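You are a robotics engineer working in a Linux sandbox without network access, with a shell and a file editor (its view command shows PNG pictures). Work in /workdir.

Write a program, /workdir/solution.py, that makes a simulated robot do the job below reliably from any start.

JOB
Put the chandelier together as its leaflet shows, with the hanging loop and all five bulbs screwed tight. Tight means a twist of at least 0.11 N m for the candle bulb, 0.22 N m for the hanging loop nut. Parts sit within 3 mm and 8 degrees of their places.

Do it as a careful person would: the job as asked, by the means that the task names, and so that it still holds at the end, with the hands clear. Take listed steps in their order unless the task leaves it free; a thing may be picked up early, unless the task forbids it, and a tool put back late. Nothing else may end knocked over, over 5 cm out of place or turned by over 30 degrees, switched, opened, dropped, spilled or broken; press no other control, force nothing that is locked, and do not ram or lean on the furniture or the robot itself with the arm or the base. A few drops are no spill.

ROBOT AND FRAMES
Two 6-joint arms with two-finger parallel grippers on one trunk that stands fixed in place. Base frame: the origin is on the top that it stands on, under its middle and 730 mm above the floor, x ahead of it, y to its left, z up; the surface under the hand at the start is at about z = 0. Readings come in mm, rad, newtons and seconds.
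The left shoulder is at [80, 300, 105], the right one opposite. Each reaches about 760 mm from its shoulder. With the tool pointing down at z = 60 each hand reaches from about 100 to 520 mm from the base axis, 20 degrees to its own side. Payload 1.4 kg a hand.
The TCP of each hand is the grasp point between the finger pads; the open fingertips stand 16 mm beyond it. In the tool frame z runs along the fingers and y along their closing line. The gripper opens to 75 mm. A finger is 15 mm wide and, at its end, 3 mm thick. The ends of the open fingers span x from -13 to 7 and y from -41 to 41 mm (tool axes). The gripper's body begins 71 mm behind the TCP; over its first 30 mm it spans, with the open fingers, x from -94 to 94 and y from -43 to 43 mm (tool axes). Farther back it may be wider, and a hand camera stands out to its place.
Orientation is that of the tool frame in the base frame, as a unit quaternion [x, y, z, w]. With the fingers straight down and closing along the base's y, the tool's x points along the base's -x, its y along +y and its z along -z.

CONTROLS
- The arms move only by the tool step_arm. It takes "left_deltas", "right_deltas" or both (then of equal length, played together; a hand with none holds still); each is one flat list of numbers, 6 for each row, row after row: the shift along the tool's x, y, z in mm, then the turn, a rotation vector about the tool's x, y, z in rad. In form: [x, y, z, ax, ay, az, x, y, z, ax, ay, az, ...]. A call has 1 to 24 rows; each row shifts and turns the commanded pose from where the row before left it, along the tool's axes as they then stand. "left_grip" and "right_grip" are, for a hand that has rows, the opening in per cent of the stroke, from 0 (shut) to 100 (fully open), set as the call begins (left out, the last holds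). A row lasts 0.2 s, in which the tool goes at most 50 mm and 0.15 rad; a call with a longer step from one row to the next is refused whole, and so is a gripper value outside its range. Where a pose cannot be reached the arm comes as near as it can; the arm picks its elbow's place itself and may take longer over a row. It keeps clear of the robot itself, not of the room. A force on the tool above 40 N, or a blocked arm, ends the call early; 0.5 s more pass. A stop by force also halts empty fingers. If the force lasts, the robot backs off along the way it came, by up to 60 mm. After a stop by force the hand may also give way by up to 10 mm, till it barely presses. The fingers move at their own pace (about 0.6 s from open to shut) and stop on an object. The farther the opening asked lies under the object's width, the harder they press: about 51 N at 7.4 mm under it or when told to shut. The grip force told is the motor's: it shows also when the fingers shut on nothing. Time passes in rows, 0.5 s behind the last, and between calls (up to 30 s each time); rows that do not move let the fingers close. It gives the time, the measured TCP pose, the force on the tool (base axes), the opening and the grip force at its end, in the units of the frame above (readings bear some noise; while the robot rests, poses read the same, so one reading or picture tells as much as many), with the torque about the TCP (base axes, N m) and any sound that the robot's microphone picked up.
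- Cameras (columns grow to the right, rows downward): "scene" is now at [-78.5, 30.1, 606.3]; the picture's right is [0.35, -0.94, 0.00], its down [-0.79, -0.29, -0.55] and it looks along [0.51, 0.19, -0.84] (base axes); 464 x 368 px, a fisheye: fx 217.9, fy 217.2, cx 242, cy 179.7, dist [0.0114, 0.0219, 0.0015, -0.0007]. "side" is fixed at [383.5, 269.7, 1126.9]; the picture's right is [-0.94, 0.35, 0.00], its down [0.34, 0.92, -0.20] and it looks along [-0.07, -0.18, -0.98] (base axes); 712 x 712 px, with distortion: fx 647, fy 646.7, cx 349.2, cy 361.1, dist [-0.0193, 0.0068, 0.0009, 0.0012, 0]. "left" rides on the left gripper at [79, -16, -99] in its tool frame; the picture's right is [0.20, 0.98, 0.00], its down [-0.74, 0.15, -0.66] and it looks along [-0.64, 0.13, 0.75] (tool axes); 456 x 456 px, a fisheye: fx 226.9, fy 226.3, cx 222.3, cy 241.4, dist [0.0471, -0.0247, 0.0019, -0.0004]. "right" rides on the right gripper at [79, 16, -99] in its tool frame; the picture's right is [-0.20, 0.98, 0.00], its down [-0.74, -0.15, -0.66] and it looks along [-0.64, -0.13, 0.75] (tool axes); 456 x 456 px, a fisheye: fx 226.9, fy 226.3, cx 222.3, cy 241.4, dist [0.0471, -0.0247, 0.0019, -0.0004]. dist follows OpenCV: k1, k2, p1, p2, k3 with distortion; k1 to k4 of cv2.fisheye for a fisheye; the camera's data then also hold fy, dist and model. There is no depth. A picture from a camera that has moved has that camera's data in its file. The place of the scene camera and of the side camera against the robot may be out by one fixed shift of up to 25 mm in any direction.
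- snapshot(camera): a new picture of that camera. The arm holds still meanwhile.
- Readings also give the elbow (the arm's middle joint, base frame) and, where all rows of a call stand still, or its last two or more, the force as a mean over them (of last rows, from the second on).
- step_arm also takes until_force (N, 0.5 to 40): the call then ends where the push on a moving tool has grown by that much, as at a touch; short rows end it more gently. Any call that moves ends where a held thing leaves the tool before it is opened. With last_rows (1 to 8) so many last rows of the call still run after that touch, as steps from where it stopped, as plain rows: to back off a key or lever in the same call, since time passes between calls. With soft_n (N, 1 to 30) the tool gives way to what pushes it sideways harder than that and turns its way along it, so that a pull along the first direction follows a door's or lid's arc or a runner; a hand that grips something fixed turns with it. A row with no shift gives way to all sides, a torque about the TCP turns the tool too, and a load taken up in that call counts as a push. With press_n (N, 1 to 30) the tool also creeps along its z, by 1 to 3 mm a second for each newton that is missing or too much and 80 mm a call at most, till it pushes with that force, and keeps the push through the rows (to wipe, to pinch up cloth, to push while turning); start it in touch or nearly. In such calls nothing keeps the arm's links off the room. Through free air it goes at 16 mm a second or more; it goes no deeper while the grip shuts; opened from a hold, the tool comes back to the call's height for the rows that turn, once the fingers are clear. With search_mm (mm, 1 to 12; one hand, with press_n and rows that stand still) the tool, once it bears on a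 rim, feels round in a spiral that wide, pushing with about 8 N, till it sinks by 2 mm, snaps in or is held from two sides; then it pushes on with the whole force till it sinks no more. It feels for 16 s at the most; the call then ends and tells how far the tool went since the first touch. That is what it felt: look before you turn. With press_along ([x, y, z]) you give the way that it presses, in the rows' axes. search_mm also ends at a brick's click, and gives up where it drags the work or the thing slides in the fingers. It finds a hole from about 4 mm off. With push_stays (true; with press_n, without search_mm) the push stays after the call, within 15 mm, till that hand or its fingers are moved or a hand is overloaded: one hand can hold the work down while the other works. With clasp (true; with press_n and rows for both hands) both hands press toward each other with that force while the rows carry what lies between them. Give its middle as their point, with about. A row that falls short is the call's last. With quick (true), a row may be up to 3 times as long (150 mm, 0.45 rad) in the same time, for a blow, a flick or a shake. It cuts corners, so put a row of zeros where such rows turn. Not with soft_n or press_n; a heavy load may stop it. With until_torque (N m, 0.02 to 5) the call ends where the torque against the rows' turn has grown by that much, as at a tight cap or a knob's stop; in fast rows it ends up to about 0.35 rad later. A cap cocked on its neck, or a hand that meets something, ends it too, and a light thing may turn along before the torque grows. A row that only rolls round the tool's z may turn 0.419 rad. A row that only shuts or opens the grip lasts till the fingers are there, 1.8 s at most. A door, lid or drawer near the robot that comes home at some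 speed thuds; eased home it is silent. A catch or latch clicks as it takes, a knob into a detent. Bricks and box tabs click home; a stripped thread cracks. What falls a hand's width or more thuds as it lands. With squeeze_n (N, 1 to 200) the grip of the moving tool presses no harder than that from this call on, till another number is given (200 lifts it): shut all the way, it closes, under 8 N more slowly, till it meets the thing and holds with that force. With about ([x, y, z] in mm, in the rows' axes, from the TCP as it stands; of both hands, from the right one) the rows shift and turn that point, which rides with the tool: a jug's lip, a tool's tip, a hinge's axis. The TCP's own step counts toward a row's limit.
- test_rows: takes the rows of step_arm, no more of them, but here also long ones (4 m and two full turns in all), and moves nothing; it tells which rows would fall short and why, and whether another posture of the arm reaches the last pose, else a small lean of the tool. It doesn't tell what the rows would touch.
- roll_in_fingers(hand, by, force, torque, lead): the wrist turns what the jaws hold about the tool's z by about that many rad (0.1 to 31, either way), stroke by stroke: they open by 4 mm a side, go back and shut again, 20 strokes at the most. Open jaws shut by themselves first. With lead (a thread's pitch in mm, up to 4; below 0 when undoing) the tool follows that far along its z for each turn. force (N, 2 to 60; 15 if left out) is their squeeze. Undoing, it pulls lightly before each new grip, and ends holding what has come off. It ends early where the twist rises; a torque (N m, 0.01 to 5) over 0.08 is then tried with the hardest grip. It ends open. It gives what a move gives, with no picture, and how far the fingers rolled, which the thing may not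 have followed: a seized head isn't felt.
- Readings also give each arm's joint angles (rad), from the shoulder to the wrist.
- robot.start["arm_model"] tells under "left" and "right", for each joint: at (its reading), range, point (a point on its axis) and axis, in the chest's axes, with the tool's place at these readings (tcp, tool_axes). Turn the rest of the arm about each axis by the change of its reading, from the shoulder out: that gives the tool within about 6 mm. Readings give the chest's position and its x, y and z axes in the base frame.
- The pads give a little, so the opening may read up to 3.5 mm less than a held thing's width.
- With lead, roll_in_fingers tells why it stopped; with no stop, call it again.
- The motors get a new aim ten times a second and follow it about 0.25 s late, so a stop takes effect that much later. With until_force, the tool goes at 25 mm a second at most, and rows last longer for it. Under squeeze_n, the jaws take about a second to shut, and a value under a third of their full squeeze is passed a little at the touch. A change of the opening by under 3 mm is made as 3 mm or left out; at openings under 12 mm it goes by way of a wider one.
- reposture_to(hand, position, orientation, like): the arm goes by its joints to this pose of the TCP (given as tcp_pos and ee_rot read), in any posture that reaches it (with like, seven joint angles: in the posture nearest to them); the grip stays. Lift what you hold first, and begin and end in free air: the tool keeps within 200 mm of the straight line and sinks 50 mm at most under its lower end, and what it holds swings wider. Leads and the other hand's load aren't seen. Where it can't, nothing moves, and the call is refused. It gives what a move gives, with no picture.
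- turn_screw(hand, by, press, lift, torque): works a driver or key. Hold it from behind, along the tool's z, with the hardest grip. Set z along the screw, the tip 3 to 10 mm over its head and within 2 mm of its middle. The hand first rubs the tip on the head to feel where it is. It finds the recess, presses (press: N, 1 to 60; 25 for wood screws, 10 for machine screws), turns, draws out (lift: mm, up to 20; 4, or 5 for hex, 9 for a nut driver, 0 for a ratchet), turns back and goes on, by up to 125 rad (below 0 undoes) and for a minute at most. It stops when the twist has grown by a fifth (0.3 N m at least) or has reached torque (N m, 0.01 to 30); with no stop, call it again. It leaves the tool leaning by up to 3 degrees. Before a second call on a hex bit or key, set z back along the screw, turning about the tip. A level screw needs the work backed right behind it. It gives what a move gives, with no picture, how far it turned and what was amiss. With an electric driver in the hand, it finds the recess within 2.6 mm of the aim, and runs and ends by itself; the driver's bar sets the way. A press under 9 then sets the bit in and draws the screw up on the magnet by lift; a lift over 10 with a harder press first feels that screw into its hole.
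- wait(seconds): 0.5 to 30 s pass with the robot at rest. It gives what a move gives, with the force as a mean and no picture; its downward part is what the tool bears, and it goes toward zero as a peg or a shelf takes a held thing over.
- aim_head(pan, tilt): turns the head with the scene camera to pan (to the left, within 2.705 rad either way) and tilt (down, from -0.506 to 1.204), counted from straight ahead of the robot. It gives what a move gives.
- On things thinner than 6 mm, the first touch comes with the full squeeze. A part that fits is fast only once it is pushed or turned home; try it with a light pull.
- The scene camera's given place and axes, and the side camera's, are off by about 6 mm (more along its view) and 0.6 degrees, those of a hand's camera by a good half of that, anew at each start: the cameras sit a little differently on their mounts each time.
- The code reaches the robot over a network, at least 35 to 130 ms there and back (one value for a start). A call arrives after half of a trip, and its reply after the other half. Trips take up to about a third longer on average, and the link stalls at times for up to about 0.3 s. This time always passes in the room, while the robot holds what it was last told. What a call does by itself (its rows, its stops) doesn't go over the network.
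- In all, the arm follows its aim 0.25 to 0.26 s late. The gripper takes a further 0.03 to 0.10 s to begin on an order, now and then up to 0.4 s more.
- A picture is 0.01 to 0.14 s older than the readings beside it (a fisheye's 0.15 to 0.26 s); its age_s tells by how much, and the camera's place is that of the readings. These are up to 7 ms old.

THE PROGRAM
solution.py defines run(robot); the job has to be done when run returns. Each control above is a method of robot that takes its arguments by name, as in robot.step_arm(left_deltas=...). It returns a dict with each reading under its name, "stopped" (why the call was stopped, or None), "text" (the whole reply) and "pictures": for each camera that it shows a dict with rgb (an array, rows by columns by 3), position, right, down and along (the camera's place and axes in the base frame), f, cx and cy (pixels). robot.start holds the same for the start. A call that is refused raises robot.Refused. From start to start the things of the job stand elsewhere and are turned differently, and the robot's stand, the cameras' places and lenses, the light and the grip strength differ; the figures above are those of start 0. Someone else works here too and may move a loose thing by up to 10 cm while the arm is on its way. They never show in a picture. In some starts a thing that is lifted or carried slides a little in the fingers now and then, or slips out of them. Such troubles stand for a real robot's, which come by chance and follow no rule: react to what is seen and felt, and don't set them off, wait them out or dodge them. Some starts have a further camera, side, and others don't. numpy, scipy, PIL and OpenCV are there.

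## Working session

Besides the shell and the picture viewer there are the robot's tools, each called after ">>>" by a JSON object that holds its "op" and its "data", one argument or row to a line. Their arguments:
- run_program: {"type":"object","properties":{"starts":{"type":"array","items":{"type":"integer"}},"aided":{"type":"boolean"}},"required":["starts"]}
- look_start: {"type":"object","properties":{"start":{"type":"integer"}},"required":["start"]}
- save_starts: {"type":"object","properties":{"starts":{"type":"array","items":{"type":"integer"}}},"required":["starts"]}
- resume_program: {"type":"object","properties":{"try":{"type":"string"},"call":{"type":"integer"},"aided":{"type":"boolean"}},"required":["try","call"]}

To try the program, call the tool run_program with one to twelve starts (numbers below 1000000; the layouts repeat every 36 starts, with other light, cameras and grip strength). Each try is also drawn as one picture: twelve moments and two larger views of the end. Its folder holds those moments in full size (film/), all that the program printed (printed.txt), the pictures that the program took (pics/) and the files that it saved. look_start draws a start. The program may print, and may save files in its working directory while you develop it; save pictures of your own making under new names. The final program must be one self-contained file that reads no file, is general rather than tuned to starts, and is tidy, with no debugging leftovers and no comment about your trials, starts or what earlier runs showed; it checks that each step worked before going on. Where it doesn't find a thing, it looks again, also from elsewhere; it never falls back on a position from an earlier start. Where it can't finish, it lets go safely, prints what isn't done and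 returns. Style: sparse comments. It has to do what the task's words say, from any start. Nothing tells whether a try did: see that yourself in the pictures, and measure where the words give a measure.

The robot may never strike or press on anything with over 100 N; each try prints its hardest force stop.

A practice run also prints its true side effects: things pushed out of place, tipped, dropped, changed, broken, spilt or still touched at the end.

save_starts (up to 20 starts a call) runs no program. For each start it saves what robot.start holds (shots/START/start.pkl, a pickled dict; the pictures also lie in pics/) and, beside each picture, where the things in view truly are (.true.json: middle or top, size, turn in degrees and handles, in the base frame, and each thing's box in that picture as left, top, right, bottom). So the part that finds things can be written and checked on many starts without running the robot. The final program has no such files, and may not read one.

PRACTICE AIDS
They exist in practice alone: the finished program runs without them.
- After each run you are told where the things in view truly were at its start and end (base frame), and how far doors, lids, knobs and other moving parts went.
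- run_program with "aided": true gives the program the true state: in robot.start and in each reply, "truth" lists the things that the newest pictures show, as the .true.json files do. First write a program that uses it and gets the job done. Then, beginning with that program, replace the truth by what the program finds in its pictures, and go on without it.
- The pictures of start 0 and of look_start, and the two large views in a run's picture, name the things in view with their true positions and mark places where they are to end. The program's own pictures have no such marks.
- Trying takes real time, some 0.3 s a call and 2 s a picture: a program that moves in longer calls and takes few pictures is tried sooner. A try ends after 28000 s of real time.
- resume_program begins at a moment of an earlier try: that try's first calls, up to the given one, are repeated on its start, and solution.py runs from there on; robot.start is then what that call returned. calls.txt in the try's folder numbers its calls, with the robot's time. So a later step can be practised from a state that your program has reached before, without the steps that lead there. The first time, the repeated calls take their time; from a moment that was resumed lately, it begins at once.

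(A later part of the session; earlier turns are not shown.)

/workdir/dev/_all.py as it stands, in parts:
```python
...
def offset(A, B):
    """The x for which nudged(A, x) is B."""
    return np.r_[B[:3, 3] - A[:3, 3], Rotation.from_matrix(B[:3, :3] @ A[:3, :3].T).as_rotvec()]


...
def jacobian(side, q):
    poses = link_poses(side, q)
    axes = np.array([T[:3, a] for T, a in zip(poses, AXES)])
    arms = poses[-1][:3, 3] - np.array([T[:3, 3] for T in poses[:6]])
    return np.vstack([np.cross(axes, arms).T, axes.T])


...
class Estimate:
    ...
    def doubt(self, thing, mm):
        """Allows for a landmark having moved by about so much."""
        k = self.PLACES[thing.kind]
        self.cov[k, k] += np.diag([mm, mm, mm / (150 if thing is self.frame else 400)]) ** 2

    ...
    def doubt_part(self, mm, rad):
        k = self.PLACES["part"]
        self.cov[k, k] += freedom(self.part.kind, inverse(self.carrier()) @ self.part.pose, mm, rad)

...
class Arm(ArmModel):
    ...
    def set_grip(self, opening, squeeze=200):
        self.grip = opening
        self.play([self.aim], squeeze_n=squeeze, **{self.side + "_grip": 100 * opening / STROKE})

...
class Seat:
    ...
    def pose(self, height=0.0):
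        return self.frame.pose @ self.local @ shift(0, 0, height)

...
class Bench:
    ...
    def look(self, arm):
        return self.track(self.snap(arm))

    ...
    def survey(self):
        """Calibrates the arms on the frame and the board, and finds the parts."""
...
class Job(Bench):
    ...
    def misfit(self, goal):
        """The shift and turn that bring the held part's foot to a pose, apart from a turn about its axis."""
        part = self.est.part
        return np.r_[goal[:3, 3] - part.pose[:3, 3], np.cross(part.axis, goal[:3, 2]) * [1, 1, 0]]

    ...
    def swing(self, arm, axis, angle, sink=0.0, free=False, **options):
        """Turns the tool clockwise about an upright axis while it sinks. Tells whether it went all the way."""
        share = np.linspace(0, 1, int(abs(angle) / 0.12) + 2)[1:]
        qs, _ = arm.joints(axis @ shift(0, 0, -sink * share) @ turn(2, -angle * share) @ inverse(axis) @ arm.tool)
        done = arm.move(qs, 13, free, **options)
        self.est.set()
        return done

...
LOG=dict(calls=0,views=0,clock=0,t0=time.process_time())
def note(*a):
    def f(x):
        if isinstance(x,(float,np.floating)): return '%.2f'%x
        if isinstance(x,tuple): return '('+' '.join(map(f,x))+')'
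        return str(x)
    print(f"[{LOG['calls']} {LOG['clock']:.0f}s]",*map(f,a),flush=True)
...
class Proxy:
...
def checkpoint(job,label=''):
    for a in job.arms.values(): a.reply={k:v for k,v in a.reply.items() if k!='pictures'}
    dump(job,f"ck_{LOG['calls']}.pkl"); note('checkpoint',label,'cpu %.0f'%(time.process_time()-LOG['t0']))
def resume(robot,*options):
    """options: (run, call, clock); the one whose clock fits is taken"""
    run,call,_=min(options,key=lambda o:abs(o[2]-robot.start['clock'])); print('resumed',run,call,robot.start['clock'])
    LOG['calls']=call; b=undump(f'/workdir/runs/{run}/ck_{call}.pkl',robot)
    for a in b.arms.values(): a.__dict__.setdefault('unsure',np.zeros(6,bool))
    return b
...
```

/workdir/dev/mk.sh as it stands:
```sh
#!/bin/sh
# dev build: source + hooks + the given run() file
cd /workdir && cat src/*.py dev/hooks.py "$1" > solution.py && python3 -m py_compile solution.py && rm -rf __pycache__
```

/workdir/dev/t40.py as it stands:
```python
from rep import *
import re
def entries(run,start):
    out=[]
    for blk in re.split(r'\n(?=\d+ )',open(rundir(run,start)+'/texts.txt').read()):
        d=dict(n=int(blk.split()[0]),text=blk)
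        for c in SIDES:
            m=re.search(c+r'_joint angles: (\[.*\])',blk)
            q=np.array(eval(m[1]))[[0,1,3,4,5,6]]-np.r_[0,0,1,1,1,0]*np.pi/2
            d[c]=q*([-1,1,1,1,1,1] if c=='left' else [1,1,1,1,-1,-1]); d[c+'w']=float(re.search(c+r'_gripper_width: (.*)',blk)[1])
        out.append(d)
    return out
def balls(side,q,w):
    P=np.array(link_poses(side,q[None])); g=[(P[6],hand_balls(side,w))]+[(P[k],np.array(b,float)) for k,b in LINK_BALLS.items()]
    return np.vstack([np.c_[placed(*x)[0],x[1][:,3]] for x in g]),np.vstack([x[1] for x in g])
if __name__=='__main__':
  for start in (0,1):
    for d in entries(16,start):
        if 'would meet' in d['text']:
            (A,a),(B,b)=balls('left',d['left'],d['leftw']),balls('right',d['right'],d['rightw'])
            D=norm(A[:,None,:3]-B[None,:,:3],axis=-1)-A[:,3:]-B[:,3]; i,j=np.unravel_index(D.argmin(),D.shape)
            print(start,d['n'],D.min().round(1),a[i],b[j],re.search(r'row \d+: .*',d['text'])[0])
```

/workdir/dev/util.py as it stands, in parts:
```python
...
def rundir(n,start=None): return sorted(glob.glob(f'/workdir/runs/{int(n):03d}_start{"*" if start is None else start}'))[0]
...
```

```bash
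cd /workdir
cd dev && cat > t42.py <<'E'
from t40 import *
X=[];Y=[]
for run,start in ((17,0),(16,1),(16,0),(15,0)):
    E={d['n']:d for d in entries(run,start)}
    for l in open(rundir(run,start)+'/moves.txt'):
        n=int(l.split()[0]); c='left' if l.split()[1]=='l' else 'right'
        lag=np.array(l.split('lag')[1].split('|')[0].split(),float)
        if n not in E or not lag.any() or (run==16 and n>85): continue
        w=np.r_[eval(re.search(c+r'_ft_force: (.*)',E[n]['text'])[1]),eval(re.search(c+r'_moment: (.*)',E[n]['text'])[1])]
        J=jacobian(c,E[n][c]); J[:3]/=1000
        if l.split('|')[0].strip()[-1]=='c': X.append(lag/1000);Y.append(J.T@w)
X=np.array(X);Y=np.array(Y); print(len(X))
for j in range(6):
    A=np.c_[X[:,j],np.ones(len(X))]; k=np.linalg.lstsq(A,Y[:,j],rcond=None)[0]; print(j,k,(A@k-Y[:,j]).std().round(3),Y[:,j].std().round(3))
E
python3 t42.py
cat > r_thread2.py <<'E'
def state(b,arm,seat,label):
    e=b.misfit(seat.pose()); r=arm.reply
    note(label,'height %.2f'%-e[2],'aside',e[:2],'frame',b.est.x[72:75]*[1,1,1000],'F',r.get(arm.side+'_mean force'),'M',r[arm.side+'_moment'],'w',arm.opening,'lag',((arm.aim-arm.q)*1000).round())
def run(robot):
    import traceback
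    robot=Proxy(robot); LOG['save']=True
    try:
        b=resume(robot,('017_start0',157,281)); seat=b.seat; arm=b.arms['right']; est=b.est
        arm.set_grip(0,30); state(b,arm,seat,'start'); T0=arm.tool
        for k in range(13):
            done=b.swing(arm,seat.pose(),0.55 if k==0 else 0.16,0.1,until_torque=0.15)
            est.doubt_part(0.5,0.02); est.doubt(b.frame,3.0); b.look(arm)
            state(b,arm,seat,'%s turned %.0f'%(done,-np.degrees(offset(T0,arm.tool)[5])))
    except Exception: traceback.print_exc(file=sys.stdout)
E
cd .. && dev/mk.sh dev/r_thread2.py; ls runs/017_start0/ck_15*
```

```text
45
0 [-113.65    0.07] 1.331 1.598
1 [ 7.93 -0.12] 0.816 0.828
2 [-88.14   0.28] 0.711 1.7
3 [35.03  0.31] 0.686 1.112
4 [-3.06 -0.16] 0.288 0.295
5 [-14.93  -0.08] 0.14 0.314
runs/017_start0/ck_157.pkl
```

>>> {"op": "resume_program", "data": {
  "try": "017_start0",
  "call": 157
}}

```text
start 0: the program ran to its end; ended at 305 s after 27 calls; force stops 0; side effects: chandelier bulb is still touched; picture: runs/018_start0/film.png
truly, at the start (base frame, mm): chandelier frame middle [397.0, 90.0, 115.0], turned -90.0 degrees; brass drip cup middle [485.0, 465.0, 27.0], turned -90.0 degrees; candle sleeve middle [201.0, 173.0, 40.0], turned 144.0 degrees; brass drip cup middle [485.0, 380.0, 27.0], turned -90.0 degrees; candle sleeve middle [227.0, 80.0, 40.0], turned -51.0 degrees; brass drip cup middle [485.0, 295.0, 27.0], turned -90.0 degrees; candle sleeve middle [196.0, 335.0, 40.0], turned 12.0 degrees; brass drip cup middle [400.0, 465.0, 27.0], turned -90.0 degrees; candle sleeve middle [310.0, 383.0, 40.0], turned -50.0 degrees; brass drip cup middle [400.0, 380.0, 27.0], turned -90.0 degrees; candle sleeve middle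 [274.0, 260.0, 40.0], turned -63.0 degrees; brass column foot middle [164.0, -73.0, 8.0], turned -172.0 degrees; wooden column vase middle [376.0, -356.0, 25.0], turned 25.0 degrees; green column ball middle [523.0, -361.0, 17.0], turned 171.0 degrees; brass column neck middle [233.0, -347.0, 8.0], turned 150.0 degrees; candle bulb middle [162.0, -235.0, 17.0], turned 127.0 degrees
truly, at the end (base frame, mm): chandelier frame middle [384.0, 87.0, 115.0], turned -101.0 degrees; brass drip cup middle [485.0, 465.0, 27.0], turned -90.0 degrees; candle sleeve middle [201.0, 173.0, 40.0], turned 144.0 degrees; brass drip cup middle [485.0, 380.0, 27.0], turned -90.0 degrees; candle sleeve middle [227.0, 80.0, 40.0], turned -51.0 degrees; brass drip cup middle [485.0, 295.0, 27.0], turned -90.0 degrees; candle sleeve middle [196.0, 335.0, 40.0], turned 12.0 degrees; brass drip cup middle [400.0, 465.0, 27.0], turned -90.0 degrees; candle sleeve middle [310.0, 383.0, 40.0], turned -50.0 degrees; brass drip cup middle [400.0, 380.0, 27.0], turned -90.0 degrees; candle sleeve middle [274.0, 260.0, 40.0], turned -63.0 degrees; brass column foot middle [164.0, -73.0, 8.0], turned -172.0 degrees; wooden column vase middle [376.0, -356.0, 25.0], turned 25.0 degrees; green column ball middle [523.0, -361.0, 17.0], turned 171.0 degrees; brass column neck middle [233.0, -347.0, 8.0], turned 150.0 degrees; candle bulb middle [162.0, -235.0, 17.0], turned 126.0 degrees
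 height 0.79 aside [0.07 0.76] frame [372.14  98.46 -54.13] F None M [-0.02, 0.19, 0.12] w 33.00 lag [ 17. -34.  31. -42. -47. -53.]
[166 289s] True turned 30 height 0.90 aside [0.06 1.11] frame [372.15  98.59 -54.53] F None M [0.0, 0.11, 0.1] w 33.00 lag [ 18. -28.  24. -28. -48. -41.]
[168 291s] True turned 38 height 0.80 aside [0.17 1.55] frame [372.31  98.76 -53.36] F None M [0.14, 0.14, 0.15] w 33.00 lag [ 19. -26.  23. -26. -47. -38.]
[170 292s] True turned 46 height 0.87 aside [0.38 1.59] frame [372.61  98.35 -56.09] F None M [-0.16, 0.11, 0.15] w 33.00 lag [ 20. -20.  18. -19. -48. -34.]
[172 294s] True turned 53 height 0.69 aside [0.68 1.57] frame [372.55  98.52 -55.17] F None M [-0.15, 0.12, 0.19] w 33.00 lag [ 21. -17.  11.  -9. -52. -32.]
[174 296s] True turned 61 height 0.59 aside [0.89 1.65] frame [372.68  98.6  -55.39] F None M [-0.21, 0.21, 0.25] w 33.00 lag [ 20. -16.  13. -12. -45. -30.]
[176 297s] True turned 69 height 0.49 aside [1.19 1.69] frame [372.67  98.23 -59.01] F None M [-0.24, 0.28, 0.29] w 33.00 lag [ 20. -14.  14. -15. -48. -32.]
[178 299s] True turned 77 height 0.48 aside [1.54 1.64] frame [372.45  98.93 -57.73] F None M [-0.2, 0.27, 0.32] w 33.00 lag [ 23.  19. -22.  31. -55. -37.]
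[179 301s] STOPPED step_arm stopped in row 3 (right hand): the torque grew by the amount asked; the commanded pose is now the measured one
[179 301s] TEXT stopped in row 3 (right hand): the torque grew by the amount asked; the commanded pose is now the measured one
[180 301s] False turned 82 height 0.37 aside [1.94 1.61] frame [371.02  97.14 -95.17] F None M [-0.06, 0.18, 0.24] w 33.00 lag [-1. -3.  0. -0.  2.  1.]
[181 303s] STOPPED step_arm stopped in row 3 (right hand): the torque grew by the amount asked; the commanded pose is now the measured one
[181 303s] TEXT stopped in row 3 (right hand): the torque grew by the amount asked; the commanded pose is now the measured one
[182 303s] False turned 83 height 0.54 aside [2.24 1.97] frame [ 369.08   98.47 -120.28] F None M [-0.09, -0.26, -0.28] w 33.00 lag [ 2. -1.  1.  0. -5. -5.]
[183 304s] STOPPED step_arm stopped in row 3 (right hand): the torque grew by the amount asked; the commanded pose is now the measured one
[183 304s] TEXT stopped in row 3 (right hand): the torque grew by the amount asked; the commanded pose is now the measured one
[184 304s] False turned 87 height 0.33 aside [2.49 2.11] frame [ 368.99   95.89 -170.58] F None M [0.11, -0.11, -0.32] w 33.00 lag [ 0. -2.  1.  1. -1. -1.]
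```

```bash
cd /workdir && head -12 runs/018_start0/printed.txt | cut -c1-220; cut -c1-250 runs/018_start0/moves.txt; grep -h "moment\|ft_force" runs/018_start0/texts.txt | grep right | paste - - 
```

```text
resumed 017_start0 157 281.7
[158 282s] start height 0.65 aside [ 0.42 -0.61] frame [373.19  98.61 -61.38] F [-5.49, -1.28, 0.05] M [-0.09, -0.12, -0.03] w 32.80 lag [-8. 16. -9.  9. 18.  2.]
[159 284s] STOPPED step_arm stopped in row 5 (right hand): the torque grew by the amount asked; the commanded pose is now the measured one
[159 284s] TEXT stopped in row 5 (right hand): the torque grew by the amount asked; the commanded pose is now the measured one
[160 284s] False turned 7 height 0.67 aside [-0.01  0.64] frame [371.41  99.93 -34.8 ] F None M [-0.14, 0.29, -0.11] w 32.80 lag [-2. -2.  2. -3.  3. -2.]
[162 286s] True turned 14 height 0.90 aside [-0.11  0.9 ] frame [372.02  98.52 -54.26] F None M [-0.08, 0.15, 0.09] w 33.00 lag [ 12. -31.  28. -42. -38. -48.]
[164 288s] True turned 22 height 0.79 aside [0.07 0.76] frame [372.14  98.46 -54.13] F None M [-0.02, 0.19, 0.12] w 33.00 lag [ 17. -34.  31. -42. -47. -53.]
[166 289s] True turned 30 height 0.90 aside [0.06 1.11] frame [372.15  98.59 -54.53] F None M [0.0, 0.11, 0.1] w 33.00 lag [ 18. -28.  24. -28. -48. -41.]
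[168 291s] True turned 38 height 0.80 aside [0.17 1.55] frame [372.31  98.76 -53.36] F None M [0.14, 0.14, 0.15] w 33.00 lag [ 19. -26.  23. -26. -47. -38.]
[170 292s] True turned 46 height 0.87 aside [0.38 1.59] frame [372.61  98.35 -56.09] F None M [-0.16, 0.11, 0.15] w 33.00 lag [ 20. -20.  18. -19. -48. -34.]
[172 294s] True turned 53 height 0.69 aside [0.68 1.57] frame [372.55  98.52 -55.17] F None M [-0.15, 0.12, 0.19] w 33.00 lag [ 21. -17.  11.  -9. -52. -32.]
[174 296s] True turned 61 height 0.59 aside [0.89 1.65] frame [372.68  98.6  -55.39] F None M [-0.21, 0.21, 0.25] w 33.00 lag [ 20. -16.  13. -12. -45. -30.]
 159 r v13 c| q  0.75 -0.02  0.29 -1.01  0.77  0.64 | go    56  -444   611  -900  -244  -914 | miss   -57   321  -443   670   230   699 | lag     0     0     0     0     0     0 | band  9  6 19 21 19 15 | mm [ 1.4 -1.2  0.9] [-4.7, -0.8, -0.1]
 161 r v13 c| q  0.71  0.16  0.05 -0.63  0.94  1.06 | go    11  -141   196  -292   -52  -289 | miss    -4    12   -11    23    21    35 | lag    14   -33    30   -44   -40   -50 | band  9  6 19 21 19 15 | mm [-0.8  0.2  0.1] [8.2, 1.9, 3.5]
 163 r v13 c| q  0.72  0.05  0.20 -0.86  0.87  0.83 | go    20  -120   163  -248   -88  -259 | miss   -10    16   -13    22    30    39 | lag    20   -36    32   -42   -49   -54 | band  9  6 19 21 19 15 | mm [ 0.8 -0.1 -0.3] [7.4, 0.9, 3.8]
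 165 r v13 c| q  0.75 -0.03  0.32 -1.03  0.78  0.65 | go    30  -100   132  -197  -119  -223 | miss    -9     8    -5     7    32    26 | lag    19   -27    24   -28   -51   -41 | band  9  6 19 21 19 15 | mm [-0.   0.1  0.6] [6.9, 2.2, 4.0]
 167 r v13 c| q  0.78 -0.10  0.42 -1.17  0.67  0.48 | go    40   -82   103  -146  -145  -188 | miss   -10     8    -5     6    32    22 | lag    20   -26    23   -26   -51   -38 | band  9  6 19 21 19 15 | mm [-0.  -0.1  0. ] [6.7, 1.2, 3.2]
 169 r v13 c| q  0.82 -0.16  0.49 -1.27  0.53  0.35 | go    51   -65    77  -102  -166  -159 | miss   -12     4     1    -3    32    18 | lag    21   -21    17   -17   -51   -34 | band  9  6 19 21 19 15 | mm [ 0.4 -0.2  0.1] [6.7, 1.3, 3.7]
 171 r v13 c| q  0.87 -0.21  0.54 -1.34  0.37  0.23 | go    61   -49    54   -66  -184  -138 | miss   -13     1     8   -13    36    16 | lag    23   -17    11    -8   -54   -31 | band  9  6 19 21 19 15 | mm [ 0.2 -0.1 -0.2] [6.0, 2.2, 3.7]
 173 r v13 c| q  0.93 -0.24  0.58 -1.39  0.21  0.12 | go    70   -32    34   -38  -197  -124 | miss   -12    -1     6    -9    29    15 | lag    21   -15    13   -12   -48   -30 | band  9  6 19 21 19 15 | mm [ 0.4 -0.3 -0.2] [5.2, 3.1, 2.5]
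 175 r v13 c| q  0.99 -0.25  0.60 -1.41  0.03  0.02 | go    75   -14    14   -14  -205  -115 | miss   -14    -3     4    -6    33    18 | lag    23   -13    15   -15   -52   -34 | band  9  6 19 21 19 15 | mm [ 0.6 -0.5  0.7] [6.1, 3.0, 3.9]
 177 r v13 c| q  1.06 -0.25  0.60 -1.41 -0.15 -0.08 | go    76     5    -6     6  -207  -114 | miss   -17    -6     6   -11    42    23 | lag    26    22   -24    31   -61   -39 | band  9  6 19 21 19 15 | mm [0.7 0.  1.2] [2.0, -4.9, -1.4]
 179 r v13 c| q  1.12 -0.23  0.58 -1.39 -0.31 -0.18 | go    74    23   -24    27  -204  -117 | miss   -14   -18    19   -24    69    44 | lag     0     0     0     0     0     0 | band  9  6 19 21 19 15 | mm [-3.6  1.7  1.2] [1.1, 0.4, -0.5]
 181 r v13 c| q  1.18 -0.21  0.56 -1.37 -0.44 -0.26 | go    69    38   -40    45  -198  -123 | miss   -43   -22    19   -24   155    92 | lag     0     0     0     0     0     0 | band  9  6 19 21 19 15 | mm [-3.3  3.3  0.4] [-2.8, 5.6, 3.3]
 183 r v13 c| q  1.20 -0.19  0.54 -1.35 -0.48 -0.29 | go    67    41   -45    52  -194  -127 | miss   -23   -21    24   -33    94    64 | lag     0     0     0     0     0     0 | band  9  6 19 21 19 15 | mm [-2.6  2.2  0.4] [-1.7, 3.0, 2.8]
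right_ft_force: [-5.1, -1.3, 0.1]	right_moment: [-0.09, -0.12, -0.03]
right_ft_force: [-4.7, -0.8, -0.1]	right_moment: [-0.14, 0.29, -0.11]
right_ft_force: [8.2, 1.9, 3.5]	right_moment: [-0.08, 0.15, 0.09]
right_ft_force: [7.4, 0.9, 3.8]	right_moment: [-0.02, 0.19, 0.12]
right_ft_force: [6.9, 2.2, 4.0]	right_moment: [0.0, 0.11, 0.1]
right_ft_force: [6.7, 1.2, 3.2]	right_moment: [0.14, 0.14, 0.15]
right_ft_force: [6.7, 1.3, 3.7]	right_moment: [-0.16, 0.11, 0.15]
right_ft_force: [6.0, 2.2, 3.7]	right_moment: [-0.15, 0.12, 0.19]
right_ft_force: [5.2, 3.1, 2.5]	right_moment: [-0.21, 0.21, 0.25]
right_ft_force: [6.1, 3.0, 3.9]	right_moment: [-0.24, 0.28, 0.29]
right_ft_force: [2.0, -4.9, -1.4]	right_moment: [-0.2, 0.27, 0.32]
right_ft_force: [1.1, 0.4, -0.5]	right_moment: [-0.06, 0.18, 0.24]
right_ft_force: [-2.8, 5.6, 3.3]	right_moment: [-0.09, -0.26, -0.28]
right_ft_force: [-1.7, 3.0, 2.8]	right_moment: [0.11, -0.11, -0.32]
```

```bash
cd /workdir; for r in 016_start0 017_start0 018_start0; do ls -l --time-style=full-iso -tr runs/$r | awk '{print $7,$9}' | sed -n '2,4p;$p' | cut -c1-8,19- | paste -s; done; ls -l --time-style=full-iso -tr runs/017_start0/ck* | awk '{print substr($7,1,8),$9}' | head -12 | paste -s; ls runs/017_start0 runs/017_start0/pics | head -40 | paste -s
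```

```text
00:00:00 film.png	00:00:00 calls.txt	22:46:03 solution.py	22:56:54 film
00:00:00 film.png	00:00:00 calls.txt	23:00:03 solution.py	23:10:27 film
00:00:00 film.png	00:00:00 calls.txt	00:11:12 solution.py	00:17:19 film
23:02:36 runs/017_start0/ck_101.pkl	23:03:08 runs/017_start0/ck_111.pkl	23:03:48 runs/017_start0/ck_121.pkl	23:04:19 runs/017_start0/ck_127.pkl	23:04:48 runs/017_start0/ck_133.pkl	23:05:18 runs/017_start0/ck_141.pkl	23:05:53 runs/017_start0/ck_149.pkl	23:06:23 runs/017_start0/ck_157.pkl	23:07:00 runs/017_start0/ck_165.pkl	23:07:36 runs/017_start0/ck_171.pkl	23:08:23 runs/017_start0/ck_184.pkl	23:08:37 runs/017_start0/ck_194.pkl
runs/017_start0:	calls.txt	ck_101.pkl	ck_111.pkl	ck_121.pkl	ck_127.pkl	ck_133.pkl	ck_141.pkl	ck_149.pkl	ck_157.pkl	ck_165.pkl	ck_171.pkl	ck_184.pkl	ck_194.pkl	ck_200.pkl	ck_208.pkl	ck_218.pkl	ck_224.pkl	ck_230.pkl	film	film.png	moves.txt	pics	printed.txt	solution.py	texts.txt	views.pkl		runs/017_start0/pics:	110_right.json	110_right.png	115_right.json	115_right.png	119_right.json	119_right.png	121_right.json	121_right.png	125_right.json	125_right.png	128_right.json
```

```bash
cd /workdir
cat dev/r_survey.py; cat > dev/r_survey.py <<'E'
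def run(robot):
    import traceback
    robot=Proxy(robot); LOG['save']=True
    try:
        b=Job(robot); b.survey(); checkpoint(b,'survey')
    except Exception: traceback.print_exc(file=sys.stdout)
E
dev/mk.sh dev/r_survey.py
```

```text
def run(robot):
    robot=Proxy(robot); LOG['save']=True
    b=Bench(robot); b.survey()
    note({k:n for k in COUNTS if (n:=sum(p.kind==k for p in b.loose))!=COUNTS[k]},b.est.x[72:78])
    checkpoint(b)
```

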